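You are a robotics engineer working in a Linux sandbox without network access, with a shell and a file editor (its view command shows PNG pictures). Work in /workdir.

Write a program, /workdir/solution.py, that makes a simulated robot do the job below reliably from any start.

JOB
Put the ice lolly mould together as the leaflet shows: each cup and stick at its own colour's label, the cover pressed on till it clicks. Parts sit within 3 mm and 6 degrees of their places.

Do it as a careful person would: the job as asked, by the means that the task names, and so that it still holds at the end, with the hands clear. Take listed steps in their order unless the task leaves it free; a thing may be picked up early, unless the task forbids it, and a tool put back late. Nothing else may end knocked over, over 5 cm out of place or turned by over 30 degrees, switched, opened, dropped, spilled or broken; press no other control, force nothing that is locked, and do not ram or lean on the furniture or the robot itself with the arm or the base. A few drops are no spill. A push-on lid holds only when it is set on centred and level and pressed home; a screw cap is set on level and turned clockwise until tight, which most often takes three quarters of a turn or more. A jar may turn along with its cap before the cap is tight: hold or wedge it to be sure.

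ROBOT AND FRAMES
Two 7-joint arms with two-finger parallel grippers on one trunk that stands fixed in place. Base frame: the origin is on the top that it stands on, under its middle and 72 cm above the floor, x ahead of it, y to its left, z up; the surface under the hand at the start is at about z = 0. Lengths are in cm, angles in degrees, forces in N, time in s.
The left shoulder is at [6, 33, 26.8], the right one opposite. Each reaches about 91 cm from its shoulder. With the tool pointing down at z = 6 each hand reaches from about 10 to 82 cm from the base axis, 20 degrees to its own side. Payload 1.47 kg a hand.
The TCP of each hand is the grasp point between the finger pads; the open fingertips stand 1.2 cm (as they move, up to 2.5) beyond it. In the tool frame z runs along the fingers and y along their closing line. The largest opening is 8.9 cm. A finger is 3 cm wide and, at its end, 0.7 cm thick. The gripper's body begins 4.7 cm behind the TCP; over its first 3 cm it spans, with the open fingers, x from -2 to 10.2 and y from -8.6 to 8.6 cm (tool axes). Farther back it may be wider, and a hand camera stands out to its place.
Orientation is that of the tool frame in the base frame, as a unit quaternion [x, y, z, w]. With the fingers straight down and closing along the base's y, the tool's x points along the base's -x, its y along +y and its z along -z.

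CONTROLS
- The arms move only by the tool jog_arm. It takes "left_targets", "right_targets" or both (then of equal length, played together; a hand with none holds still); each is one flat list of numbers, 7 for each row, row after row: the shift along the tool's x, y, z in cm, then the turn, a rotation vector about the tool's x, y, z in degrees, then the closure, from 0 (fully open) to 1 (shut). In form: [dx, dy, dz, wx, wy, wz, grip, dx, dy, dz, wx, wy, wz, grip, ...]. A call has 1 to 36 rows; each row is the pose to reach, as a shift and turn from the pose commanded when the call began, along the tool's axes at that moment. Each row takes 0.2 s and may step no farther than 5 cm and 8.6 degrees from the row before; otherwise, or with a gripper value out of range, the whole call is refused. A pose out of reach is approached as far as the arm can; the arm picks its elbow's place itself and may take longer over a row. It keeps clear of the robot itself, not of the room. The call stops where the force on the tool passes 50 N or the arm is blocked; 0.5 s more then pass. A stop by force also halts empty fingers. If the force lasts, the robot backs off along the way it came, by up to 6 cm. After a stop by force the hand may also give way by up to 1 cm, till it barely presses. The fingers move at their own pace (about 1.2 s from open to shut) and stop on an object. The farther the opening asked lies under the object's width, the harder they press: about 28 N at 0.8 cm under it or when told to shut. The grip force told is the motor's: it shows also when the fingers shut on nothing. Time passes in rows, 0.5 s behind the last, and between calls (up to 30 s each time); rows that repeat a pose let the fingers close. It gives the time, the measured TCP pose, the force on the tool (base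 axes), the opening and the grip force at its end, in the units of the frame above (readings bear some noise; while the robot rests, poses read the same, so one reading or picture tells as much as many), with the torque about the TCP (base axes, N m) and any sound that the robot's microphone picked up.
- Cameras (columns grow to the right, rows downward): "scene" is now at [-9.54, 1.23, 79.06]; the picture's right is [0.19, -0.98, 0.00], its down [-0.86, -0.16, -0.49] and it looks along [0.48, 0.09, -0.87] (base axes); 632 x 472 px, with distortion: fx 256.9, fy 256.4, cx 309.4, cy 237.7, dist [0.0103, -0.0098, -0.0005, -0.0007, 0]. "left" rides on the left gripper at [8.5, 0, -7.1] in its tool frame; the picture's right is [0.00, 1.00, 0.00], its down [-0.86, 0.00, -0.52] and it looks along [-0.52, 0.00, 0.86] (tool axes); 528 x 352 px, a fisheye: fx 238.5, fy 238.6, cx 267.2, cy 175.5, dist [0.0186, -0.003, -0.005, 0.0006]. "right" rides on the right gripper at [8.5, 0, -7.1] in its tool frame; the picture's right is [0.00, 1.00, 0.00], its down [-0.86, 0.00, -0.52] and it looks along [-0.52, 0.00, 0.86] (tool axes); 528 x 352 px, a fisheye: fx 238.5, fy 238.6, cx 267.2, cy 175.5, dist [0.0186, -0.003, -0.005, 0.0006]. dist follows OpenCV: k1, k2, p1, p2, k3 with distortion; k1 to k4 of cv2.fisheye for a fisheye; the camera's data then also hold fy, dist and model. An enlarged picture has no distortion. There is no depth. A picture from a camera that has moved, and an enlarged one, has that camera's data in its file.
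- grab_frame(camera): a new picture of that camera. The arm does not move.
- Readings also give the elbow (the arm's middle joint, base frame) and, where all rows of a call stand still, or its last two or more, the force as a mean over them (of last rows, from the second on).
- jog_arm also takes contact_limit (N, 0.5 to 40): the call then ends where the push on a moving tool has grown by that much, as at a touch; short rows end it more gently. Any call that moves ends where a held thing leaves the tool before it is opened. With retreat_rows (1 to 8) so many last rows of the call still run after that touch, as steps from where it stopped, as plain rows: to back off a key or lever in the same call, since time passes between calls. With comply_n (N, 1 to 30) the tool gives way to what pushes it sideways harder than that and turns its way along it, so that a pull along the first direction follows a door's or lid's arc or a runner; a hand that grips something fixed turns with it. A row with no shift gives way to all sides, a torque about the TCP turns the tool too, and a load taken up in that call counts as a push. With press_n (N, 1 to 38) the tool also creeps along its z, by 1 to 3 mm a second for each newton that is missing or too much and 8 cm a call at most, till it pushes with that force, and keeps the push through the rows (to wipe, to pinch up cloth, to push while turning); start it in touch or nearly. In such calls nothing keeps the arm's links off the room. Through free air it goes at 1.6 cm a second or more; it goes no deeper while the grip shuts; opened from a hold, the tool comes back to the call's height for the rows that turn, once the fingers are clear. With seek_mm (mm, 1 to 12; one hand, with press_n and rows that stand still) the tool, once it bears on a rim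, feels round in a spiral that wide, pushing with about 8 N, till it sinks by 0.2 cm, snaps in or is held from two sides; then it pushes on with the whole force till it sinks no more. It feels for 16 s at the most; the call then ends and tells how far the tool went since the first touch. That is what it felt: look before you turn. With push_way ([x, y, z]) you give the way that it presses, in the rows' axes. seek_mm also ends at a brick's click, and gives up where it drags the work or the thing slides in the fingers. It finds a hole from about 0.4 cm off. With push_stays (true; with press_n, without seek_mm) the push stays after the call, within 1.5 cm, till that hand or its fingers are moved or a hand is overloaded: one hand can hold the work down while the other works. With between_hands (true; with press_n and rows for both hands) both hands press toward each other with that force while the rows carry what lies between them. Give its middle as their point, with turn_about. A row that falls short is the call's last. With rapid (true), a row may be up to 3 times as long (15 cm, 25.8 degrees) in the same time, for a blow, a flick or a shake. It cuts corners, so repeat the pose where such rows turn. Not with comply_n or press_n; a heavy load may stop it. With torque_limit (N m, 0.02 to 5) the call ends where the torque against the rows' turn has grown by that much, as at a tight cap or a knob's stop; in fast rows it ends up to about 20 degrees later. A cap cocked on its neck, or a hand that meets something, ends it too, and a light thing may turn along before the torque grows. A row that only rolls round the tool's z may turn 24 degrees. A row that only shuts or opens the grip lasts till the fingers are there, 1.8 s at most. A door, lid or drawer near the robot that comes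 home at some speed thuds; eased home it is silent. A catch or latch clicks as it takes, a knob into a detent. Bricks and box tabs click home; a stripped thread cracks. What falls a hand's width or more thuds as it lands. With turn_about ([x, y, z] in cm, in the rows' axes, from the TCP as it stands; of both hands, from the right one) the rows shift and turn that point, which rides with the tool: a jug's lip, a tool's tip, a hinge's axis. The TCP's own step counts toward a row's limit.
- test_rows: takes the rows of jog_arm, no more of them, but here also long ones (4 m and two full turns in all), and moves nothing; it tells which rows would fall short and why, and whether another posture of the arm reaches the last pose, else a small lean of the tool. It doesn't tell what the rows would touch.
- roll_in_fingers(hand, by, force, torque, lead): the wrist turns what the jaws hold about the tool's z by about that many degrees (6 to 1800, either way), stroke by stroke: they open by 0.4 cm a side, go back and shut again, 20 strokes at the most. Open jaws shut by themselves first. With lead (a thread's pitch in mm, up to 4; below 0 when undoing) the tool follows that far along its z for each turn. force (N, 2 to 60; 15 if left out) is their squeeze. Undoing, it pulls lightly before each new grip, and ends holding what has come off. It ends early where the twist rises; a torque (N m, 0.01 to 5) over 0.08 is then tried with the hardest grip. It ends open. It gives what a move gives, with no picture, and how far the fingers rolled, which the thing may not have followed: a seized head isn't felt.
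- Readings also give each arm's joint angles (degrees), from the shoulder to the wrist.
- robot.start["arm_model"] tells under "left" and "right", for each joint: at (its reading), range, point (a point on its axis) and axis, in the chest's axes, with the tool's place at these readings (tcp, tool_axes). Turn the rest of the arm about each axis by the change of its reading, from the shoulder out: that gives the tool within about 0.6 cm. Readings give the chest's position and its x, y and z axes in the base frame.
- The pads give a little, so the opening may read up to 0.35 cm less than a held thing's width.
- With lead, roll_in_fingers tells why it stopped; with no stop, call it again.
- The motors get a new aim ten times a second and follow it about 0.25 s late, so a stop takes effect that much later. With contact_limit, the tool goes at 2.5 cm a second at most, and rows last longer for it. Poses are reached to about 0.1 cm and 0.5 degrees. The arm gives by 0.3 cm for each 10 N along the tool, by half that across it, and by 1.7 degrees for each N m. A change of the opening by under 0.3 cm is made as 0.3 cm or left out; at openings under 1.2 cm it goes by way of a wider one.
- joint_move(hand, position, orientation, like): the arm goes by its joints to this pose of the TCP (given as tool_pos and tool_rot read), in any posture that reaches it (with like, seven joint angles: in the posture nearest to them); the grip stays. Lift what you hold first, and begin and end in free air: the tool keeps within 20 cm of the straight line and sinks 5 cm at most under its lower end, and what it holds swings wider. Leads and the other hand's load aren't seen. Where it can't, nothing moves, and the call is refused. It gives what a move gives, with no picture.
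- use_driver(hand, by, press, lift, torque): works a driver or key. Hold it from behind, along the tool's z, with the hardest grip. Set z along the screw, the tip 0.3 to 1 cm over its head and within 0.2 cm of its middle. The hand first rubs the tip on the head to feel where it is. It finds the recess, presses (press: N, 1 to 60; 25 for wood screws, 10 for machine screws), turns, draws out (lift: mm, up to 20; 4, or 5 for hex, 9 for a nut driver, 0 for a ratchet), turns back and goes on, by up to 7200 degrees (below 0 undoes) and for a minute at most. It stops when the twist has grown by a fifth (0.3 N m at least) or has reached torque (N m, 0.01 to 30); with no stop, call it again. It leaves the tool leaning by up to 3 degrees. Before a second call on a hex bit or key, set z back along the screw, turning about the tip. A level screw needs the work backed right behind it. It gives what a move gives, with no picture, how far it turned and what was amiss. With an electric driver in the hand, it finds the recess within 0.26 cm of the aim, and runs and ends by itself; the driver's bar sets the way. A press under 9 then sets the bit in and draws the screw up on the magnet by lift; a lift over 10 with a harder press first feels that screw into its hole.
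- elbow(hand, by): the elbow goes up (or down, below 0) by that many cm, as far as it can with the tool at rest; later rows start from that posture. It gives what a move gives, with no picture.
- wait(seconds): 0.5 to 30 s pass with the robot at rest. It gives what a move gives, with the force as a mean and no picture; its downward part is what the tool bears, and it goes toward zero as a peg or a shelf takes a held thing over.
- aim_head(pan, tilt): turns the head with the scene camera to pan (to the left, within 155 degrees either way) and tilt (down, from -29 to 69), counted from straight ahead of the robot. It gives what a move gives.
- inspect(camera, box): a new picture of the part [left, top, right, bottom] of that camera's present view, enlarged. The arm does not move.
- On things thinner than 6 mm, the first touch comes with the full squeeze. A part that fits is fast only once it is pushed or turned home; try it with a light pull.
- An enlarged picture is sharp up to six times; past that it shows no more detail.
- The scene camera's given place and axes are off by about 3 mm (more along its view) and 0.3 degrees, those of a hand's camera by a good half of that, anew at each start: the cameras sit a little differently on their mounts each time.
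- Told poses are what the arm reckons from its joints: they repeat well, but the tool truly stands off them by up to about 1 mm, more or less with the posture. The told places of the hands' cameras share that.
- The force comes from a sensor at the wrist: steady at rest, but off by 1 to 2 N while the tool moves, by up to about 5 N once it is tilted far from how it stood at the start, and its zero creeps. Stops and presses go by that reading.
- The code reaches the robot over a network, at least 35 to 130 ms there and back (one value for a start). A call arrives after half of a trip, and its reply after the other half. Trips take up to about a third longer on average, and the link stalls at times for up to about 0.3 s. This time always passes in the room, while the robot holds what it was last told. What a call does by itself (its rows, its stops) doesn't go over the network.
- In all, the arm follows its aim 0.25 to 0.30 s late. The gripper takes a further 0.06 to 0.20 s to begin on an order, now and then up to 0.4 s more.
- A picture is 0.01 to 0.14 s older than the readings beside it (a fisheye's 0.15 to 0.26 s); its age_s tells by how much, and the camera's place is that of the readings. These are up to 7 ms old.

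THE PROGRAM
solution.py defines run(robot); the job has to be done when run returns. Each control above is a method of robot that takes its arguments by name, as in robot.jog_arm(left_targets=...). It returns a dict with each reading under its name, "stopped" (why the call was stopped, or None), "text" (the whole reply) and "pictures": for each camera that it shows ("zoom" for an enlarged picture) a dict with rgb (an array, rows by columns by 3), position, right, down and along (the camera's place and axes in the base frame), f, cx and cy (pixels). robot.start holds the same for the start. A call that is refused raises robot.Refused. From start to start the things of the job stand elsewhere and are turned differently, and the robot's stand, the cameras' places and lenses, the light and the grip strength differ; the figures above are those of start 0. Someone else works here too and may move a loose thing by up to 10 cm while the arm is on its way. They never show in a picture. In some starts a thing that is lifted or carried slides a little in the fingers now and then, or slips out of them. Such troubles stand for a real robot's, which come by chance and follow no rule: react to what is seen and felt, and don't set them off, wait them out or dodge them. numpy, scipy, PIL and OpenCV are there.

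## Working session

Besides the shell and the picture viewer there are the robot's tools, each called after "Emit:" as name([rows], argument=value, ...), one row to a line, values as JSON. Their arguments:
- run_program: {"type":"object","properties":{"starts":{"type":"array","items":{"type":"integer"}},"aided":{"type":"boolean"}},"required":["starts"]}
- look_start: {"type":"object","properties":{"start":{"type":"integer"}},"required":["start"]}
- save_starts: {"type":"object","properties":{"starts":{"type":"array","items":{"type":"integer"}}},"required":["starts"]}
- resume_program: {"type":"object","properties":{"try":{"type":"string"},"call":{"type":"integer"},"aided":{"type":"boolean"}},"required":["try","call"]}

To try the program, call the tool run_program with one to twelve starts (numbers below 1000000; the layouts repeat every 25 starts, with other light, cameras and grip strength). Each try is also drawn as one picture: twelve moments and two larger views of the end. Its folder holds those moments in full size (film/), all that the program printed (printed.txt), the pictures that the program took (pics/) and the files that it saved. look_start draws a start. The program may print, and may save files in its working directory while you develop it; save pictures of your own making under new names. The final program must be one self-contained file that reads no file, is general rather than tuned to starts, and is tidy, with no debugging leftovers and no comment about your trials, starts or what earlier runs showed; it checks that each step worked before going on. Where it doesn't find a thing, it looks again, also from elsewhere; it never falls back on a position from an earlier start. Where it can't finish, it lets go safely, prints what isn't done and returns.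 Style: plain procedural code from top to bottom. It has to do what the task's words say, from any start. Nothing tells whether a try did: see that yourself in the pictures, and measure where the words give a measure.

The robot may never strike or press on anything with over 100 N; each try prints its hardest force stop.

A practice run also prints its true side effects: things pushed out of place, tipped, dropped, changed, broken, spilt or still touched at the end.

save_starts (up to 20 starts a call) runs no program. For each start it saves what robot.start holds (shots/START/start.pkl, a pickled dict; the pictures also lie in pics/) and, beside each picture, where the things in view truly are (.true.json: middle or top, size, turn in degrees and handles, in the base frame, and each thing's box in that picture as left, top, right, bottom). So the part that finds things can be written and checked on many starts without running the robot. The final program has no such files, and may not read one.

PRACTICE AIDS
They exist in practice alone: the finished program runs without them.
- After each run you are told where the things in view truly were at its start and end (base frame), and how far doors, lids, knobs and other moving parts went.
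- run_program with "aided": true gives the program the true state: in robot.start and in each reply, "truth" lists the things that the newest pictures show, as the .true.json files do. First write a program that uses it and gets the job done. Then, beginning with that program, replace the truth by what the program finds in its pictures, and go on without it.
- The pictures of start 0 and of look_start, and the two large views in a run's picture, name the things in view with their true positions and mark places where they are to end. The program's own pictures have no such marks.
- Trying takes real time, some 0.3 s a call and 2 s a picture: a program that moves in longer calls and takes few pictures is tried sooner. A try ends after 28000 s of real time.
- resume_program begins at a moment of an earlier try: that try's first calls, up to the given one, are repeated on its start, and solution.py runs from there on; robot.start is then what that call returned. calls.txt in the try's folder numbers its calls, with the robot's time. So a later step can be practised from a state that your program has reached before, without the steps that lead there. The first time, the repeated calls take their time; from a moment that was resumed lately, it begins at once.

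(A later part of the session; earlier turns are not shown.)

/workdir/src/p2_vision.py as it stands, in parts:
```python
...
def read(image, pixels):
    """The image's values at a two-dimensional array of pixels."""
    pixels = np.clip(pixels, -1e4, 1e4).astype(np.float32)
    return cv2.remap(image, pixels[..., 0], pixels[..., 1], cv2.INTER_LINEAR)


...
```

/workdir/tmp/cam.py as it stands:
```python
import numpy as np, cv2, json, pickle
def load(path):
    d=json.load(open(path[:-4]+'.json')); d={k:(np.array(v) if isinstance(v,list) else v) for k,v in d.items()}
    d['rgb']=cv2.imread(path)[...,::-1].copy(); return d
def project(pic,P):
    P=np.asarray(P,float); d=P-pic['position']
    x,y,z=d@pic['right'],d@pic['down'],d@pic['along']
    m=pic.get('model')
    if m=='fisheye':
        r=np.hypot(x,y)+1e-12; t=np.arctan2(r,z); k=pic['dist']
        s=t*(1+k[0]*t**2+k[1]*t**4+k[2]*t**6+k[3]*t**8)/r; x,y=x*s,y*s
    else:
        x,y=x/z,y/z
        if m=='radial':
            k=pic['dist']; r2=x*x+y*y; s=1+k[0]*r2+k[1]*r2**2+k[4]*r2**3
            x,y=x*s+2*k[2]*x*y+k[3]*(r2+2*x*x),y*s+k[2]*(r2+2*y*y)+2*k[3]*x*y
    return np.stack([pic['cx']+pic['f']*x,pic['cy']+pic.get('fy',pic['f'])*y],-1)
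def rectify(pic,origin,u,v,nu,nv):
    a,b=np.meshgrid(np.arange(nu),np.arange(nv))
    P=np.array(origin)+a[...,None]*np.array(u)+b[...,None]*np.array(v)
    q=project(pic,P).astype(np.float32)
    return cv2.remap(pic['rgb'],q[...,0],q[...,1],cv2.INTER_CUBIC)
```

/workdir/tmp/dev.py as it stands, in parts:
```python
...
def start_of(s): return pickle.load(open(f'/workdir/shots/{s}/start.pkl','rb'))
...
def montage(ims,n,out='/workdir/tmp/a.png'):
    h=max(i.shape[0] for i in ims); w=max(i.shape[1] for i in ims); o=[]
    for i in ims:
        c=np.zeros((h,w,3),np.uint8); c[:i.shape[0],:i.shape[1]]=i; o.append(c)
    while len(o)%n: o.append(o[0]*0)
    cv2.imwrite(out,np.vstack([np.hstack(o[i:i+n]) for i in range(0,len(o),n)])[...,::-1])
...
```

```bash
cd /workdir && cat src/p6_task.py
```

```text
# ---------------------------------------------------------------- handling the parts

# How each kind of part may be held by its top: a cost, the width that the fingers close on, and the point between them.
TOP_GRIPS = {'cup': ((0, 5.5, shift(z=7.5)), (8, 3.3, shift(z=7.5) @ turn(z=90))),
             'cover': ((0, 5.6, shift(z=1.8)), (3, 5.6, shift(x=-3, z=1.8)), (3, 5.6, shift(x=3, z=1.8))),
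             'stick': ((0, 1.0, shift(z=7.2) @ turn(z=90)), (8, 2.2, shift(z=7.2)))}
# How it may be held when it lies: a cost, its widths along its own x and y, and the point between the fingers.
SIDE_GRIPS = {'cup': ((0, (2.45, 4.45), (0, 0, 2.4)), (8, (3.3, 5.5), (0, 0, 6.9))),
              'cover': ((0, (23.4, 5.6), (6, 0, 1.5)), (0, (23.4, 5.6), (-6, 0, 1.5))),
              'stick': ((0, (0.3, 1.3), (0, 0, 2.5)), (8, (1.0, 2.2), (0, 0, 7.2)))}
# Where there is no room beside it, the fingers close along its z: on this width, at this height, and this deep.
END_GRIPS = {'cup': (7.6, 3.8, 2.0), 'stick': (0.4, 5.4, 0.75)}
# The height of a part's foot while it is carried, and just before it goes into its place.
CARRY, HOVER = 14.5, {'cup': 9.0, 'cover': 10.6, 'stick': 10.0}
# How far beside the rack a held part leaves the view of it free.
BESIDE = {'cup': 9.0, 'cover': 14.0, 'stick': 9.0}
PLAY, TOUCH, PATIENCE = 2.0, 3.0, 11


def leaning(point, across, spare=1.0):
    """Grips round a point, upright or leaning and either way round, that reach at most `spare` below it; with costs."""
    grips = []
    for cost, lean, aside in ((0, 0, 0), (4, -20, 0), (7, 15, 0), (12, 45, 1)):
        depth = min((spare - (1.3 - aside) * abs(np.sin(np.radians(lean)))) / np.cos(np.radians(lean)), 1.3)
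        if depth > 0.5 or not lean:
            grips += [(cost, point @ turn(z=flip) @ DOWN @ turn(y=lean) @ shift(aside, 0, depth - tip_reach(across)))
                      for flip in (0, 180)]
    return grips


def usual_grips(name):
    _, across, point = TOP_GRIPS[kind_of(name)][0]
    return across, [grip for _, grip in leaning(point, across)[:2]]


def grips_for(name):
    """The ways to pick a part up as it now rests, as (cost, width, grips with their own costs)."""
    pose, kind = things[name], kind_of(name)
    if is_upright(pose):
        return [(cost, across, leaning(point, across)) for cost, across, point in TOP_GRIPS[kind]]
    options, lowest = [], max(carry(pose, corners_of(SHAPES[kind]))[:, 2].min(), 0)
    for (cost, widths, point), axis in itertools.product(SIDE_GRIPS[kind], (0, 1)):
        closing, point = pose[:3, axis], shift(*carry(pose, point))
        if abs(closing[2]) < 0.75 and widths[axis] < OPEN:
            point = point @ turn(z=heading(closing) + 90) @ turn(x=slope(closing) - 90)
            grips = leaning(inverse(pose) @ point, widths[axis], point[2, 3] - lowest - 0.3)
            options.append((cost + 10 * abs(closing[2]), widths[axis], grips))
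    if kind in END_GRIPS:
        across, height, depth = END_GRIPS[kind]
        upward = min((turn(z=yaw) @ turn(y=90) for yaw in range(0, 360, 90)), key=lambda way: slope((pose @ way)[:3, 2]))
        top = max(SHAPES[kind]['solids'][0]['points'] @ upward[:3, 2])
        options.append((30, across, leaning(shift(z=height) @ upward @ shift(z=top) @ turn(z=90), across, depth)))
    return options


def leaves_top_free(name, grip, across):
    """Whether the other hand could take a part by its top while it is held in this grip."""
    top_width, top_grips = usual_grips(name)
    giver, taker = hand_spheres(across + PLAY), hand_spheres(top_width + PLAY)
    return any((cdist(carry(grip, giver[:, :3]), carry(top, taker[:, :3])) - giver[:, 3:] - taker[:, 3]).min() > 0.6
               for top in top_grips)


def is_upright(pose):
    return slope(pose[:3, 2]) < 35


def over(goal, height):
    """The pose from which the fingers, without going sideways, come down by this height to a goal."""
    way = UP - goal[:3, 1] * goal[2, 1]
    return shift(*way * height / max(way[2], 0.5)) @ goal


def placing_ways(name, grip):
    """Ways that show the rack from beside it and then lead a part, held in this grip, into its place."""
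    ways = []
    for flip, side in itertools.product((0, 180), (-1, 1)):
        seat = things['rack'] @ places[name] @ turn(z=flip)
        above = shift(z=CARRY - seat[2, 3]) @ seat @ grip
        beside = things['rack'] @ shift(z=CARRY) @ turn(z=flip) @ grip @ shift(y=side * BESIDE[kind_of(name)])
        ways.append(line(shift(z=above[2, 3] - beside[2, 3]) @ beside, above, 3)[:-1] + line(above, seat @ grip, 3))
    return ways


def picking_plans(name):
    """For each hand and width of grip: the least cost, the hand, the width, the grips, their ways and their costs."""
    plans = []
    for cost, across, grips in grips_for(name):
        for hand in HANDS:
            if plans and min(plan[0] for plan in plans) < cost + 4:
                continue
            extra = cost + np.array([lean_cost for lean_cost, _ in grips], float)
            if is_upright(things[name]):
                placing = [best_way(hand, placing_ways(name, grip), across + PLAY, (name, inverse(grip)), name, [])[0]
                           for _, grip in grips[::2]]
                extra += np.minimum(np.repeat(placing, 2), 60 if kind_of(name) == 'stick' else 20)
            else:
                extra += [0 if leaves_top_free(name, grip, across) else 20 for _, grip in grips]
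            ways = [line(over(things[name] @ grip, CARRY - 1), things[name] @ grip) for _, grip in grips]
            costs = rate_ways(hand, ways, across + PLAY, None, name, [])[0] + extra
            plans.append((costs.min(), hand, across, [grip for _, grip in grips], ways, extra))
    return sorted(plans, key=lambda plan: plan[0])


def feel_way(hand, goal, name):
    """Moves the fingers slowly toward a part, and gives up if they touch something too soon."""
    if apart(rig[hand]['aim'], goal)[0] > 0.1:
        slide(hand, goal, 0.5, contact_limit=TOUCH)
    if apart(tool(hand), goal)[0] > 0.5:
        slide(hand, tool(hand) @ shift(z=-4))
        raise Setback(f'the fingers met something on their way to the {name}')


def close_on(hand, name, grip, across):
    """Shuts the fingers on a part, and makes sure that they hold it."""
    set_opening(hand, across - 1.0)
    if not is_holding(hand, across) or width(hand) > across + 0.4:
        found = width(hand)
        set_opening(hand, max(across, found) + PLAY)
        raise Setback(f'the fingers closed to {found} cm on the {name}')
    rig[hand]['holding'] = width(hand)
    loads[hand] = name, inverse(grip)


def let_go(hand):
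    name, held = loads.pop(hand)
    things[name] = tool(hand) @ held
    set_opening(hand, width(hand) + PLAY)


def pick_up(name):
    for _, hand, across, grips, ways, extra in picking_plans(name):
        best = start_way(hand, ways, across + PLAY, name, extra)
        if best is not None:
            break
    else:
        lost.add(name)
        raise Setback(f'neither hand can get at the {name}')
    grip = grips[best]
    set_opening(hand, across + PLAY)
    picture = take_picture(hand)
    stayed = sight(picture, name)
    look_round(picture, name)
    goal = things[name] @ grip
    if not stayed or not is_free(hand, goal, name):
        raise Setback(f'the {name} or a thing near it has been moved')
    slide(hand, over(goal, max(LOOSE_TOP + 3 - goal[2, 3], 4.5)))
    feel_way(hand, over(goal, 4.5), name)
    measure(close_up(hand, name, things[name]), name)
    slide(hand, over(things[name] @ grip, 4.5))
    feel_way(hand, things[name] @ grip, name)
    close_on(hand, name, grip, across)
    del things[name]
    askew.discard(name)
    rise(hand, CARRY)


def check_grip(hand, camera):
    """Measures how a part sits in the fingers, between whose flats it may have slid and turned."""
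    name, held = loads[hand]
    picture, pads = close_up(camera, name, tool(hand) @ held), tool(hand) @ shift(z=1.5)
    hands = [(hand_shape(width(side)), tool(side)) for side in {hand, camera}]

    def fit_from(pose, *stages):
        for slack, reach in stages:
            pose, share = fit(picture, SHAPES[kind_of(name)], pose, pads,
                              [0.1 * slack, 0.3, 0.1 * slack, 0.5, slack, 1.5], colour_of(name), hands, reach)
        return share, pose

    share, pose = fit_from(tool(hand) @ held, (0.5, 0.5), (2.5, 0.25))
    if share < 0.85:
        starts = [shift(z=-slid) @ pads @ turn(y=tilt) @ inverse(pads) @ pose
                  for slid in (0, 0.7, 1.5) for tilt in (0, -6, 6, -15, 15)]
        share, pose = max([(share + 0.06, pose)] + [fit_from(start, (6, 0.6), (2.5, 0.25)) for start in starts],
                          key=lambda result: result[0])
    if share < SURE:
        return False
    loads[hand] = name, inverse(tool(hand)) @ pose
    if apart(loads[hand][1], held)[1] > 9:
        raise Setback(f'the {name} has turned in the fingers')
    return True


def hand_over(giver):
    """Turns a part upright in the air, holding it out toward the other hand, which takes it by its top."""
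    taker, (name, held), random = other(giver), loads[giver], rig['random']
    across, grips = usual_grips(name)
    if not leaves_top_free(name, inverse(held), width(giver)):
        set_down(giver)
        raise Setback(f'the {name} has to be gripped anew to pass it on')

    def approaches(spot):
        return [line(spot @ grip @ shift(z=-7), spot @ grip, 3) for grip in grips]

    spots = [shift(*random.uniform([24, -15, 22], [42, 15, 30])) @ turn(z=random.uniform(0, 360))
             @ turn(y=random.uniform(-45, 45)) for _ in range(240)]
    spots = sorted(spots, key=lambda spot: (spot @ inverse(held))[1, 2] * rig[giver]['point'][0, 1])[:80]
    offers = [line(spot @ inverse(held), spot @ inverse(held) @ shift(z=-6), 2) for spot in spots]
    giving, postures = rate_ways(giver, offers, width(giver), loads[giver], None, [], 10)
    taking = rate_ways(taker, sum(map(approaches, spots), []), across + PLAY, None, None, [], 10)[0]
    costs = {k: giving[k] + best_way(taker, approaches(spots[k]), across + PLAY, mate=postures[k, :1])[0]
             for k in np.argsort(giving + taking.reshape(-1, 2).min(1))[:12]}
    best = min(costs, key=costs.get)
    if not np.isfinite(costs[best]):
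        set_down(giver)
        raise Setback(f'the {name} has to be gripped anew to pass it on')
    park(taker, postures[best])
    travel(giver, postures[best, 0])
    set_opening(taker, across + PLAY)
    best = start_way(taker, approaches(tool(giver) @ held), across + PLAY)
    if best is None:
        raise Setback(f'the {taker} hand cannot get at the {name}')
    if not check_grip(giver, taker):
        raise Setback(f'the {taker} hand does not see the {name}')
    goal = tool(giver) @ loads[giver][1] @ grips[best]
    slide(taker, goal @ shift(z=-4))
    feel_way(taker, goal, name)
    close_on(taker, name, grips[best], across)
    del loads[giver]
    set_opening(giver, width(giver) + PLAY)
    slide(giver, tool(giver) @ shift(z=-6))


def put_in(hand):
    """Takes the held part to its place and lowers it till it bears on something."""
    name, held = loads[hand]
    kind, ways = kind_of(name), placing_ways(name, inverse(held))
    best = start_way(hand, ways, width(hand) + PLAY)
    if best is None:
        set_down(hand)
        raise Setback(f'the {name} has to be gripped anew to reach its place')
    seat = ways[best][-1] @ held
    seen = check_grip(hand, hand)
    if not sight(take_picture(hand), 'rack'):
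        raise Setback('the rack has been moved')

    def tool_at(height):
        goal = nearest_way_round(things['rack'] @ places[name], seat)
        return shift(z=height - goal[2, 3]) @ goal @ inverse(loads[hand][1])

    if kind == 'cover':
        measure(close_up(hand, 'rack', things['rack']), 'rack')
    slide(hand, tool_at(CARRY))
    slide(hand, tool_at(HOVER[kind]), 0.5, contact_limit=TOUCH)
    if kind != 'cover':
        measure(take_picture(hand, carry(seat, [0, 0, 7]), 9), 'rack')
        slide(hand, tool_at(HOVER[kind]))
    slide(hand, tool_at(seat[2, 3] - 0.2), 0.3, contact_limit=2 * TOUCH if kind == 'cover' else TOUCH)
    lacking = (tool(hand) @ loads[hand][1])[2, 3] - seat[2, 3]
    if lacking > 1.2:
        if not seen or rig['setbacks'] % 3 == 2:
            set_down(hand)
        raise Setback(f'the {name} stopped {lacking:.1f} cm short of its place')
    let_go(hand)
    rise(hand, CARRY)
    return hand


def set_down(hand):
    """Sets the held part on a free patch of the table, where both hands reach it."""
    name, held = loads[hand]
    rise(hand, CARRY)
    centres, _, link = spheres(hand, joints(hand)[None], width(hand), loads[hand])
    drop = centres[0, link == 7, 2].min()
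    lengths = {'leaflet': 24, 'rack': 12, 'cover': 12, 'wood stand': 10}
    taken = [carry(pose, np.linspace([-1, 0, 0], [1, 0, 0], 9) * lengths.get(part, 0)) for part, pose in things.items()]
    taken = np.vstack(taken + [(0, 0, 0), (12, 0, 0), (12, 33, 0), (12, -33, 0)])
    spots = carry(rig['table'], [(x, y, 0) for x in range(-62, -15, 4) for y in range(14, 107, 4)])
    merits = np.minimum(cdist(spots, taken).min(1), 18) - np.linalg.norm(spots - [33, 0, 0], axis=1) / 6
    middle = (tool(hand) @ held)[:3, 3] * [1, 1, 0]
    goals = [shift(*spot) @ turn(z=yaw) @ shift(*-middle) @ tool(hand)
             for spot in spots[np.argsort(-merits)[:3]] for yaw in (0, 90, 180, 270)]
    start_way(hand, [line(goal, shift(z=1 - drop) @ goal, 3) for goal in goals], width(hand) + PLAY)
    slide(hand, shift(z=-drop - 1) @ tool(hand), 0.5, contact_limit=TOUCH)
    let_go(hand)
    lost.add(name)
    rise(hand)


def look_at_place(name):
    """Brings a hand over a part's place; gives that hand."""
    above = things['rack'] @ places[name] @ shift(z=CARRY - 4)
    hand = go_and_look([above @ grip for grip in usual_grips(name)[1]], HANDS)
    if not hand:
        raise Setback(f'no hand gets over the place of the {name}')
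    return hand


def press_cover(hand):
    """Presses on the middle of the cover with the shut fingers, harder and harder, till it clicks."""
    set_opening(hand, 0)
    top = nearest_way_round(things['rack'] @ shift(z=RACK_TOP + COVER_TOP + tip_reach(0)) @ DOWN, tool(hand))
    slide(hand, shift(z=3) @ top)
    slide(hand, shift(z=-0.3) @ top, 0.3, contact_limit=TOUCH)
    if abs(tool(hand)[2, 3] - top[2, 3] - 0.3) < 1.0:
        for _ in range(10):
            if has_clicked() or slide(hand, shift(z=-0.25) @ rig[hand]['aim'])['stopped']:
                break
    rise(hand, CARRY)


def has_clicked():
    return any('snap' in sound or 'click' in sound for sound in sounds)


def check_place(picture, name):
    """Measures whether a part sits in its place."""
    rack, share = refit(picture, 'rack', things['rack'], 0.5)
    if share < SURE:
        lost.update(('rack', name))
        raise Setback('the rack has been moved')
    note('rack', rack)
    seat = rack @ places[name]
    pose, share = fit(picture, shape_of(name, seat), seat, seat @ shift(z=6 * (name != 'cover')),
                      [0.3, 0.3, 0.3, 3, 3, 5], colour_of(name), screens(name, seat), 0.6)
    distance, angle = apart(pose @ shift(z=4.5), seat @ shift(z=4.5))
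    if share < 0.45 or distance > 0.55 or angle > 6:
        things[name] = pose
        lost.update([name] * (share < 0.45))
        raise Setback(f'the {name} does not sit in its place')


def is_about_in_place(name):
    seat = things['rack'] @ places[name]
    distance, angle = apart(nearest_way_round(things[name], seat) @ shift(z=4.5), seat @ shift(z=4.5))
    return distance < 0.9 and angle < 10


def mount(name):
    """One attempt to bring a part to its place, from whatever state an earlier attempt has left."""
    for needed in ['rack'] + [name] * (not loads):
        if needed in lost or needed not in things:
            survey(needed)
    if not loads and is_about_in_place(name):
        hand = look_at_place(name)
    else:
        if not loads:
            pick_up(name)
        for hand, (_, held) in list(loads.items()):
            if not is_upright(DOWN @ held):
                hand_over(hand)
        hand = put_in(*loads)
    if name == 'cover' and not has_clicked():
        press_cover(hand)
    check_place(take_picture(hand, carry(things['rack'] @ places[name], [0, 0, 5]), 13), name)
    if name == 'cover' and not has_clicked():
        raise Setback('the cover has not clicked')
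    mounted.append(name)
    note('rack', things['rack'])


def persist(step, *arguments):
    """Tries a step again after a setback, with the hands lifted clear."""
    for rig['setbacks'] in itertools.count():
        try:
            return step(*arguments)
        except Setback as setback:
            if rig['setbacks'] >= PATIENCE:
                raise
            print(f'Trying again: {setback}.')
        for hand in HANDS:
            with contextlib.suppress(Setback):
                rise(hand, CARRY)


def get_bearings():
    if 'rack' in lost or not lost:
        survey('rack')
    find_places()


def run(robot):
    now.update(robot.start)
    rig.update(robot=robot, random=np.random.default_rng(0), lenses=dict(robot.start['pictures']))
    for hand in HANDS:
        rig[hand] = model_arm(hand)
        rig[hand].update(aim=tool(hand), closure=0.0, offset=calibrate(hand))
    overview = dict(rig['lenses']['scene'])
    rig['table'] = find_table(overview)
    things['leaflet'] = locate(overview, 'leaflet')[0]
    try:
        persist(get_bearings)
        for name in PARTS:
            persist(mount, name)
    except Setback as setback:
        print(f'Giving up: {setback}. Not in place:', ', '.join(name for name in PARTS if name not in mounted))
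    for hand in HANDS:
        with contextlib.suppress(Setback):
            if hand in loads:
                set_down(hand)
            park(hand)
```

```bash
cd /workdir; cat build.sh; cat tmp/dev.py; cat tmp/wrap.py; cat tmp/ed.py; cat tmp/smoke.py; cat tmp/drop.py; nproc
```

```text
#!/bin/sh
# build.sh [dev-wrapper ...] : concatenates the sources into solution.py
cd /workdir
{ first=1; for f in src/p[0-9]*.py "$@"; do [ $first = 1 ] || echo; first=0; cat $f; done; } > solution.py
python -c "import ast;ast.parse(open('solution.py').read())" && wc -l solution.py
import sys,json,pickle,glob,time,os
sys.path.insert(0,'/workdir/tmp')
for f in sorted(glob.glob('/workdir/src/p[0-9]*.py')): exec(compile(open(f).read(),f,'exec'))
from cam import load, rectify
def truth_things(s):
    T={}
    for c in ['scene','left','right']:
        for t in json.load(open(f'/workdir/shots/{s}/pics/000_{c}.true.json'))['things']: T[t['name']]=t
    return true_poses(T.values())
def true_poses(things):
    out={}
    for t in things:
        w=t['name'].split(); kind=w[-1]; name=(w[0]+' '+kind) if kind in('cup','stick') else 'wood stand' if kind=='stand' else kind
        out[name]=shift(*t['centre'])@turn(z=t['yaw'])@turn(y=-t['tilt'])@shift(z=-t['size'][2]/2)
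        if t['tilt']==0: out[name][2,3]=t['foot_top_z'][0]
    return out
def start_of(s): return pickle.load(open(f'/workdir/shots/{s}/start.pkl','rb'))
def draw_hulls(im,pic,shape,pose,col=(0,255,255),k=1):
    for s in shape['solids']:
        px=(project(pic,carry(pose,s['points']))+.5)*k-.5
        cv2.polylines(im,[np.round(cv2.convexHull(px.astype(np.float32))*16).astype(np.int32)],True,col,1,cv2.LINE_AA,4)
    for l in shape['loops']:
        cv2.polylines(im,[np.round(((project(pic,carry(pose,l))+.5)*k-.5)*16).astype(np.int32)],True,col,1,cv2.LINE_AA,4)
def montage(ims,n,out='/workdir/tmp/a.png'):
    h=max(i.shape[0] for i in ims); w=max(i.shape[1] for i in ims); o=[]
    for i in ims:
        c=np.zeros((h,w,3),np.uint8); c[:i.shape[0],:i.shape[1]]=i; o.append(c)
    while len(o)%n: o.append(o[0]*0)
    cv2.imwrite(out,np.vstack([np.hstack(o[i:i+n]) for i in range(0,len(o),n)])[...,::-1])
def show_fit(pic,shape,pose,colour=None,others=(),k=1):
    im=cv2.resize(pic['rgb'],None,fx=k,fy=k,interpolation=cv2.INTER_CUBIC)
    pts,out,rim=edge_points(pic,shape,pose,others)
    if len(pts)==0: return im
    px=project(pic,carry(pose,pts)); n=project(pic,carry(pose,pts+.01*out))-px; n/=np.linalg.norm(n,axis=1,keepdims=True)
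    off,cl=edge_offsets(pic,px,n,3,colour,rim)
    for p,o,c,nn in zip(px,off,cl,n):
        col=(0,255,255) if abs(o)<1.5 and c>.3 else (255,0,0) if c>.3 else (0,0,255)
        cv2.circle(im,tuple(np.round(((p+.5)*k-.5)*16).astype(int)),16,col,-1,cv2.LINE_AA,4)
    return im
def tool_of(pic):
    R=np.stack([pic['right'],pic['down'],pic['along']],1); C=np.array([[0,1,0],[-.8557,0,-.5175],[-.5175,0,.8557]]).T
    T=np.eye(4); T[:3,:3]=R@C.T; T[:3,3]=pic['position']-T[:3,:3]@[8.5,0,-7.1]; return T
def desc(p): return f'{np.round(p[:3,3],2)} yaw {heading(p[:3,0]):.2f} tilt {slope(p[:3,2]):.2f}'
def frames(run):
    out=[]; f=open(sorted(glob.glob(f'/workdir/runs/{run}*/frames.pkl'))[0],'rb')
    while True:
        try: d=pickle.load(f)
        except Exception: break
        d['picture']['rgb']=cv2.imdecode(d['picture'].pop('png'),1); out.append(d)
    return out
def restore(d):
    for g,k in ((things,'things'),(loads,'loads'),(places,'places'),(now,'now'),(rig,'rig')):
        g.clear(); g.update(d[k])
    mounted[:]=d['mounted']; lost.clear(); lost.update(d['lost']); sounds[:]=d['sounds']; askew.clear(); askew.update(d.get('askew',()))
    return d['picture']

# ================= development wrapper =================
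import pickle, time, traceback, builtins
_log = open('log.txt', 'w'); _frames = open('frames.pkl', 'wb'); _S = {'n': 0, 'pic': 0, 'truth': {}, 'last': None}
def _say(*a): builtins.print(*a, file=_log, flush=True)
def print(*a): builtins.print(f"[{_S['n']}]", *a); _say('##', *a)
def _true(items):
    out = {}
    for t in items or []:
        w = t['name'].split(); kind = w[-1]
        name = (w[0] + ' ' + kind) if kind in ('cup', 'stick') else 'wood stand' if kind == 'stand' else kind
        out[name] = shift(*t['centre']) @ turn(z=t['yaw']) @ turn(y=-t['tilt']) @ shift(z=-t['size'][2] / 2)
        if t['tilt'] == 0: out[name][2, 3] = t['foot_top_z'][0]
    return out
def _d(p): return 'None' if p is None else f'({p[0,3]:.2f} {p[1,3]:.2f} {p[2,3]:.2f} yaw {heading(p[:3,0]):.1f} tilt {slope(p[:3,2]):.1f})'
def _err(name, pose):
    t = _S['truth'].get(name)
    if t is None or pose is None: return ''
    e = (pose @ shift(z=4.2))[:3, 3] - (t @ shift(z=4.2))[:3, 3] if kind_of(name) in ('cup', 'stick') else pose[:3, 3] - t[:3, 3]
    return f'err {e[0]:.2f} {e[1]:.2f} {e[2]:.2f} ang {apart(nearest_way_round(pose, t), t)[1]:.1f} truetilt {slope(t[:3,2]):.0f}'
_call = call
def call(control, **arguments):
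    _S['n'] += 1; t0 = time.time()
    try: r = _call(control, **arguments)
    except Blocked as e:
        h = arguments.get('hand'); _say(_S['n'], 'REFUSED', control, h, h and joints(h).round().astype(int).tolist(), '->', np.round(arguments.get('like', [])).astype(int).tolist(), np.round(arguments.get('position', []), 1), str(e)[20:80]); raise
    if 'truth' in r and control in ('grab_frame', 'inspect'): _S['truth'] = _true(r['truth'])
    hand = arguments.get('hand') or ('left' if 'left_targets' in arguments else 'right' if 'right_targets' in arguments else None)
    if hand:
        extra = ''
        if control == 'joint_move': extra = f"dq {np.abs(joints(hand) - arguments['like']).max():.0f}"
        if 'contact_limit' in arguments: extra = 'guarded'
        if control == 'joint_move':
            c = shift(*arguments['position']); c[:3, :3] = Rotation.from_quat(arguments['orientation']).as_matrix()
        else:
            row = arguments[hand + '_targets'][-7:]; c = _S.get(hand, tool(hand)) @ shift(*row[:3]) @ turn(*row[3:6])
        if r['stopped']: c = tool(hand)
        _S[hand] = c
        if apart(tool(hand), c)[0] > 0.15 or apart(tool(hand), c)[1] > 0.8: extra += f" off {(tool(hand) - c)[:3, 3].round(2)} {turn_of(tool(hand) @ inverse(c)).round(1)}"
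        _say(f"{_S['n']} t{now['time_s']:.0f} {control} {hand} {_d(tool(hand))} w {width(hand)} F {now[hand + '_wrist_force']} q {joints(hand).round().astype(int).tolist()} {extra}",
             (r['stopped'] or '')[:70], [l for l in r['text'].splitlines() if l.startswith('heard')] or '')
    return r
_take = take_picture
def take_picture(camera, centre=None, radius=0.0):
    p = _take(camera, centre, radius); _S['pic'] += 1
    _say(f"{_S['n']} picture #{_S['pic']} {camera} {'zoom' if centre is not None else 'wide'} f {p['f']:.0f}")
    q = {k: v for k, v in p.items() if k != 'rgb'}; q['png'] = cv2.imencode('.png', p['rgb'])[1]
    pickle.dump({'n': _S['n'], 'camera': camera, 'picture': q, 'things': things, 'loads': loads, 'mounted': mounted, 'places': places, 'lost': lost, 'askew': askew, 'sounds': sounds,
                 'now': {k: v for k, v in now.items() if k not in ('pictures',)}, 'truth': _S['truth'],
                 'rig': {k: v for k, v in rig.items() if k not in ('robot', 'lenses')}}, _frames); _frames.flush()
    return p
_locate = locate
def locate(picture, name):
    t0 = time.time(); _S['in'] = 1; pose, share = _locate(picture, name); _S['in'] = 0
    if share > 0.3 or name == _S.get('name'): _say(f'      locate {name} {_d(pose)} share {share:.2f} {_err(name, pose)} {time.time() - t0:.1f}s')
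    return pose, share
_refit = refit
def refit(picture, name, pose, reach, freely=False):
    new, share = _refit(picture, name, pose, reach, freely)
    if not _S.get('in'): _say(f'      refit {name} {_d(new)} share {share:.2f} moved {apart(new, pose)[0]:.2f} {apart(new, pose)[1]:.1f} {_err(name, new)}')
    return new, share
_fit = fit
def fit(picture, shape, pose, frame, spread, colour=None, others=(), reach=0.6):
    new, share = _fit(picture, shape, pose, frame, spread, colour, others, reach)
    if spread[0] not in (3, 0.7):
        step = inverse(pose) @ new
        _say(f'      fit {colour} {_d(new)} share {share:.2f} step {step[:3,3].round(2)} {turn_of(step).round(1)}', _err(_S.get('name'), new))
    return new, share
_la = locate_askew
def locate_askew(picture, name, views):
    t0 = time.time(); _S['in'] = 1; pose, share = _la(picture, name, views); _S['in'] = 0
    _say(f'      ASKEW {name} views {len(views)} {_d(pose)} share {share:.2f} {_err(name, pose)} {time.time() - t0:.1f}s'); return pose, share
def _wrap(fn):
    f = globals()[fn]
    def g(*a):
        if fn == 'mount': _S['name'] = a[0]
        _say(f'--- {fn}', *[x for x in a if isinstance(x, str)]); return f(*a)
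    globals()[fn] = g
for _f in ('mount', 'pick_up', 'hand_over', 'put_in', 'set_down', 'survey', 'press_cover', 'check_place', 'find_places', 'check_grip'): _wrap(_f)
_run = run
def run(robot):
    t0 = time.time(); _S['truth'] = _true(robot.start.get('truth'))
    pickle.dump(robot.start, open('start.pkl', 'wb'))
    try: _run(robot)
    except Exception: _say(traceback.format_exc()); print('CRASH', traceback.format_exc().splitlines()[-1])
    _say('places', {k: v[0, 3] for k, v in places.items()})
    print('mounted', len(mounted), 'pictures', _S['pic'], 'real', round(time.time() - t0), 'sim', now['time_s'])
def sub(f,a,b):
    f={'1':'src/p1_shapes.py','2':'src/p2_vision.py','3':'src/p3_finding.py','4':'src/p4_arms.py','5':'src/p5_looking.py','6':'src/p6_task.py'}.get(f,f)
    s=open('/workdir/'+f).read(); assert s.count(a)==1,(f,a,s.count(a)); open('/workdir/'+f,'w').write(s.replace(a,b))
exec(open('/workdir/tmp/dev.py').read())
# vision smoke test on recorded scene zooms: every thing's best sighting against the truth
for run in sys.argv[1:]:
    F=frames(run); p=restore(F[0]); T=F[3]['truth'] | F[0]['truth']|F[1]['truth']|F[2]['truth']; out=[]
    st=pickle.load(open(f'/workdir/runs/{run}/start.pkl','rb')); lf=things.pop('leaflet'); things['leaflet']=locate(dict(st['pictures']['scene']),'leaflet')[0]
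    if things['leaflet'] is None or apart(lf,things['leaflet'])[0]>1: out.append('LEAFLET!')
    for n in ['rack','wood stand',*PARTS]:
        sh=recognise(n,[d['picture'] for d in F[:3]])
        out.append(f"{n[0]+kind_of(n)[:2]}:{sh:.2f}"+(f"/{apart(things[n]@shift(z=4),T[n]@shift(z=4))[0]:.1f}" if n in things and n in T else '' if n in things else '!'))
    print(run,' '.join(out),flush=True)

# ================= drop test =================
_dropped = set(); _put_in = put_in
DROP = {'cup': 1.0, 'cover': 0.0, 'stick': 1.0}
def put_in(hand):
    name, held = loads[hand]
    rnd = _S.setdefault('rnd', np.random.default_rng(int(abs(things['rack'][0, 3]) * 1e4)))
    if name not in _dropped and rnd.uniform() < DROP[kind_of(name)]:
        _dropped.add(name)
        base = things['wood stand'] if kind_of(name) == 'stick' and rnd.uniform() < 0.5 and 'wood stand' in things else things['rack']
        at = carry(base, [rnd.uniform(-11, 11), rnd.uniform(-5.5, 5.5), 0])
        ways = [[shift(*at[:2], CARRY) @ turn(z=yaw + rnd.uniform(0, 60)) @ inverse(held)] for yaw in range(0, 360, 60)]
        if start_way(hand, ways, width(hand) + PLAY, extra=rnd.uniform(0, 4, 6)) is not None:
            del loads[hand]; things[name] = shift(*(tool(hand) @ held)[:2, 3]); lost.add(name)
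            set_opening(hand, width(hand) + 1.5)
            raise Setback(f'TEST DROP of the {name} at {carry(inverse(things["rack"]), at)[:2].round(1)}')
    _dropped.add(name)
    return _put_in(hand)
2
```

```bash
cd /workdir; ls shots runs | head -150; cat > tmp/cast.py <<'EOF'
exec(open('/workdir/tmp/dev.py').read())
S=[int(s) for s in os.listdir('shots') if s.isdigit()]; S.sort()
ims=[]
for s in S:
    st=start_of(s); ims.append(cv2.resize(st['pictures']['scene']['rgb'],None,fx=.33,fy=.33,interpolation=cv2.INTER_AREA))
    cv2.putText(ims[-1],str(s),(2,12),0,.45,(0,255,255),1)
montage(ims,8)
EOF
python tmp/cast.py
```

```text
runs:
002_start1
004_start0
005_start0
006_start0
006_start6
007_start1
008_start1
009_start1
010_start0
011_start0
011_start1
011_start3
011_start4
012_start1
012_start2
012_start3
012_start4
012_start5
012_start6
012_start7
012_start8
013_start6
014_start10
014_start11
014_start12
014_start13
014_start14
014_start2
014_start3
014_start5
014_start6
014_start7
014_start8
014_start9
015_start10
015_start11
015_start12
015_start13
015_start14
015_start2
015_start3
015_start5
015_start6
015_start7
015_start8
015_start9
016_start0
016_start1
016_start15
016_start16
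016_start17
016_start18
016_start19
016_start20
016_start21
016_start22
016_start23
016_start4
017_start28
017_start29
017_start35
017_start37
017_start39
017_start43

shots:
0
1
10
100
101
102
103
104
105
106
107
108
109
11
110
111
112
113
114
115
116
117
118
119
12
13
14
15
16
17
18
19
2
20
21
22
23
24
3
4
5
6
7
8
9
```

View /workdir/tmp/a.png

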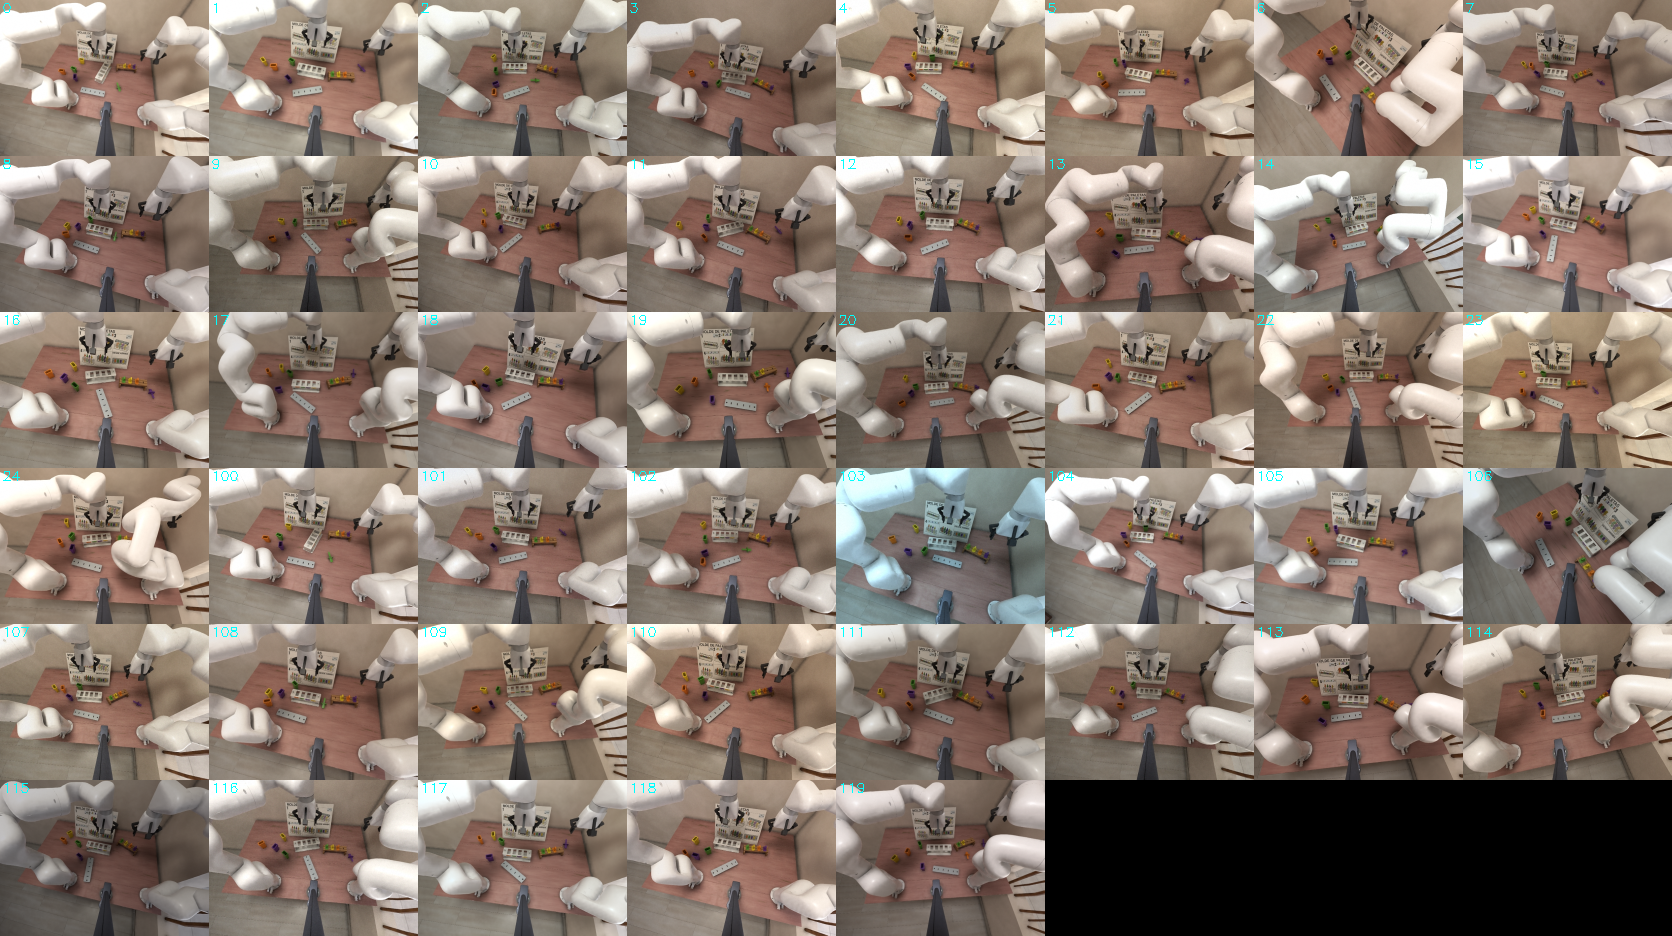

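Emit:
save_starts(starts=[37,120,121,122,123,124,125,126,127,128,129,130,131,132,133,134,135,136,137,138])

```text
shots/37: start.pkl, pics/000_scene.true.json, pics/000_right.true.json, pics/000_left.true.json
shots/120: start.pkl, pics/000_scene.true.json, pics/000_right.true.json, pics/000_left.true.json
shots/121: start.pkl, pics/000_scene.true.json, pics/000_right.true.json, pics/000_left.true.json
shots/122: start.pkl, pics/000_scene.true.json, pics/000_right.true.json, pics/000_left.true.json
shots/123: start.pkl, pics/000_scene.true.json, pics/000_right.true.json, pics/000_left.true.json
shots/124: start.pkl, pics/000_scene.true.json, pics/000_right.true.json, pics/000_left.true.json
shots/125: start.pkl, pics/000_scene.true.json, pics/000_right.true.json, pics/000_left.true.json
shots/126: start.pkl, pics/000_scene.true.json, pics/000_right.true.json, pics/000_left.true.json
shots/127: start.pkl, pics/000_scene.true.json, pics/000_right.true.json, pics/000_left.true.json
shots/128: start.pkl, pics/000_scene.true.json, pics/000_right.true.json, pics/000_left.true.json
shots/129: start.pkl, pics/000_scene.true.json, pics/000_right.true.json, pics/000_left.true.json
shots/130: start.pkl, pics/000_scene.true.json, pics/000_right.true.json, pics/000_left.true.json
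shots/131: start.pkl, pics/000_scene.true.json, pics/000_right.true.json, pics/000_left.true.json
shots/132: start.pkl, pics/000_scene.true.json, pics/000_right.true.json, pics/000_left.true.json
shots/133: start.pkl, pics/000_scene.true.json, pics/000_right.true.json, pics/000_left.true.json
shots/134: start.pkl, pics/000_scene.true.json, pics/000_right.true.json, pics/000_left.true.json
shots/135: start.pkl, pics/000_scene.true.json, pics/000_right.true.json, pics/000_left.true.json
shots/136: start.pkl, pics/000_scene.true.json, pics/000_right.true.json, pics/000_left.true.json
shots/137: start.pkl, pics/000_scene.true.json, pics/000_right.true.json, pics/000_left.true.json
shots/138: start.pkl, pics/000_scene.true.json, pics/000_right.true.json, pics/000_left.true.json
```

Emit:
save_starts(starts=[139,140,141,142,143,144,145,146,147,148,149,150,151,152,153,154,155,156,157,158])

```text
shots/139: start.pkl, pics/000_scene.true.json, pics/000_right.true.json, pics/000_left.true.json
shots/140: start.pkl, pics/000_scene.true.json, pics/000_right.true.json, pics/000_left.true.json
shots/141: start.pkl, pics/000_scene.true.json, pics/000_right.true.json, pics/000_left.true.json
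shots/142: start.pkl, pics/000_scene.true.json, pics/000_right.true.json, pics/000_left.true.json
shots/143: start.pkl, pics/000_scene.true.json, pics/000_right.true.json, pics/000_left.true.json
shots/144: start.pkl, pics/000_scene.true.json, pics/000_right.true.json, pics/000_left.true.json
shots/145: start.pkl, pics/000_scene.true.json, pics/000_right.true.json, pics/000_left.true.json
shots/146: start.pkl, pics/000_scene.true.json, pics/000_right.true.json, pics/000_left.true.json
shots/147: start.pkl, pics/000_scene.true.json, pics/000_right.true.json, pics/000_left.true.json
shots/148: start.pkl, pics/000_scene.true.json, pics/000_right.true.json, pics/000_left.true.json
shots/149: start.pkl, pics/000_scene.true.json, pics/000_right.true.json, pics/000_left.true.json
shots/150: start.pkl, pics/000_scene.true.json, pics/000_right.true.json, pics/000_left.true.json
shots/151: start.pkl, pics/000_scene.true.json, pics/000_right.true.json, pics/000_left.true.json
shots/152: start.pkl, pics/000_scene.true.json, pics/000_right.true.json, pics/000_left.true.json
shots/153: start.pkl, pics/000_scene.true.json, pics/000_right.true.json, pics/000_left.true.json
shots/154: start.pkl, pics/000_scene.true.json, pics/000_right.true.json, pics/000_left.true.json
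shots/155: start.pkl, pics/000_scene.true.json, pics/000_right.true.json, pics/000_left.true.json
shots/156: start.pkl, pics/000_scene.true.json, pics/000_right.true.json, pics/000_left.true.json
shots/157: start.pkl, pics/000_scene.true.json, pics/000_right.true.json, pics/000_left.true.json
shots/158: start.pkl, pics/000_scene.true.json, pics/000_right.true.json, pics/000_left.true.json
```

Emit:
save_starts(starts=[159,160,161,162,163,164,165,166,167,168,169,170,171,172,173,174,175,176,177,178])

```text
shots/159: start.pkl, pics/000_scene.true.json, pics/000_right.true.json, pics/000_left.true.json
shots/160: start.pkl, pics/000_scene.true.json, pics/000_right.true.json, pics/000_left.true.json
shots/161: start.pkl, pics/000_scene.true.json, pics/000_right.true.json, pics/000_left.true.json
shots/162: start.pkl, pics/000_scene.true.json, pics/000_right.true.json, pics/000_left.true.json
shots/163: start.pkl, pics/000_scene.true.json, pics/000_right.true.json, pics/000_left.true.json
shots/164: start.pkl, pics/000_scene.true.json, pics/000_right.true.json, pics/000_left.true.json
shots/165: start.pkl, pics/000_scene.true.json, pics/000_right.true.json, pics/000_left.true.json
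shots/166: start.pkl, pics/000_scene.true.json, pics/000_right.true.json, pics/000_left.true.json
shots/167: start.pkl, pics/000_scene.true.json, pics/000_right.true.json, pics/000_left.true.json
shots/168: start.pkl, pics/000_scene.true.json, pics/000_right.true.json, pics/000_left.true.json
shots/169: start.pkl, pics/000_scene.true.json, pics/000_right.true.json, pics/000_left.true.json
shots/170: start.pkl, pics/000_scene.true.json, pics/000_right.true.json, pics/000_left.true.json
shots/171: start.pkl, pics/000_scene.true.json, pics/000_right.true.json, pics/000_left.true.json
shots/172: start.pkl, pics/000_scene.true.json, pics/000_right.true.json, pics/000_left.true.json
shots/173: start.pkl, pics/000_scene.true.json, pics/000_right.true.json, pics/000_left.true.json
shots/174: start.pkl, pics/000_scene.true.json, pics/000_right.true.json, pics/000_left.true.json
shots/175: start.pkl, pics/000_scene.true.json, pics/000_right.true.json, pics/000_left.true.json
shots/176: start.pkl, pics/000_scene.true.json, pics/000_right.true.json, pics/000_left.true.json
shots/177: start.pkl, pics/000_scene.true.json, pics/000_right.true.json, pics/000_left.true.json
shots/178: start.pkl, pics/000_scene.true.json, pics/000_right.true.json, pics/000_left.true.json
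```

Emit:
save_starts(starts=[179,180,181,182,183,184,185,186,187,188,189,190,191,192,193,194,195,196,197,198])

```text
shots/179: start.pkl, pics/000_scene.true.json, pics/000_right.true.json, pics/000_left.true.json
shots/180: start.pkl, pics/000_scene.true.json, pics/000_right.true.json, pics/000_left.true.json
shots/181: start.pkl, pics/000_scene.true.json, pics/000_right.true.json, pics/000_left.true.json
shots/182: start.pkl, pics/000_scene.true.json, pics/000_right.true.json, pics/000_left.true.json
shots/183: start.pkl, pics/000_scene.true.json, pics/000_right.true.json, pics/000_left.true.json
shots/184: start.pkl, pics/000_scene.true.json, pics/000_right.true.json, pics/000_left.true.json
shots/185: start.pkl, pics/000_scene.true.json, pics/000_right.true.json, pics/000_left.true.json
shots/186: start.pkl, pics/000_scene.true.json, pics/000_right.true.json, pics/000_left.true.json
shots/187: start.pkl, pics/000_scene.true.json, pics/000_right.true.json, pics/000_left.true.json
shots/188: start.pkl, pics/000_scene.true.json, pics/000_right.true.json, pics/000_left.true.json
shots/189: start.pkl, pics/000_scene.true.json, pics/000_right.true.json, pics/000_left.true.json
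shots/190: start.pkl, pics/000_scene.true.json, pics/000_right.true.json, pics/000_left.true.json
shots/191: start.pkl, pics/000_scene.true.json, pics/000_right.true.json, pics/000_left.true.json
shots/192: start.pkl, pics/000_scene.true.json, pics/000_right.true.json, pics/000_left.true.json
shots/193: start.pkl, pics/000_scene.true.json, pics/000_right.true.json, pics/000_left.true.json
shots/194: start.pkl, pics/000_scene.true.json, pics/000_right.true.json, pics/000_left.true.json
shots/195: start.pkl, pics/000_scene.true.json, pics/000_right.true.json, pics/000_left.true.json
shots/196: start.pkl, pics/000_scene.true.json, pics/000_right.true.json, pics/000_left.true.json
shots/197: start.pkl, pics/000_scene.true.json, pics/000_right.true.json, pics/000_left.true.json
shots/198: start.pkl, pics/000_scene.true.json, pics/000_right.true.json, pics/000_left.true.json
```

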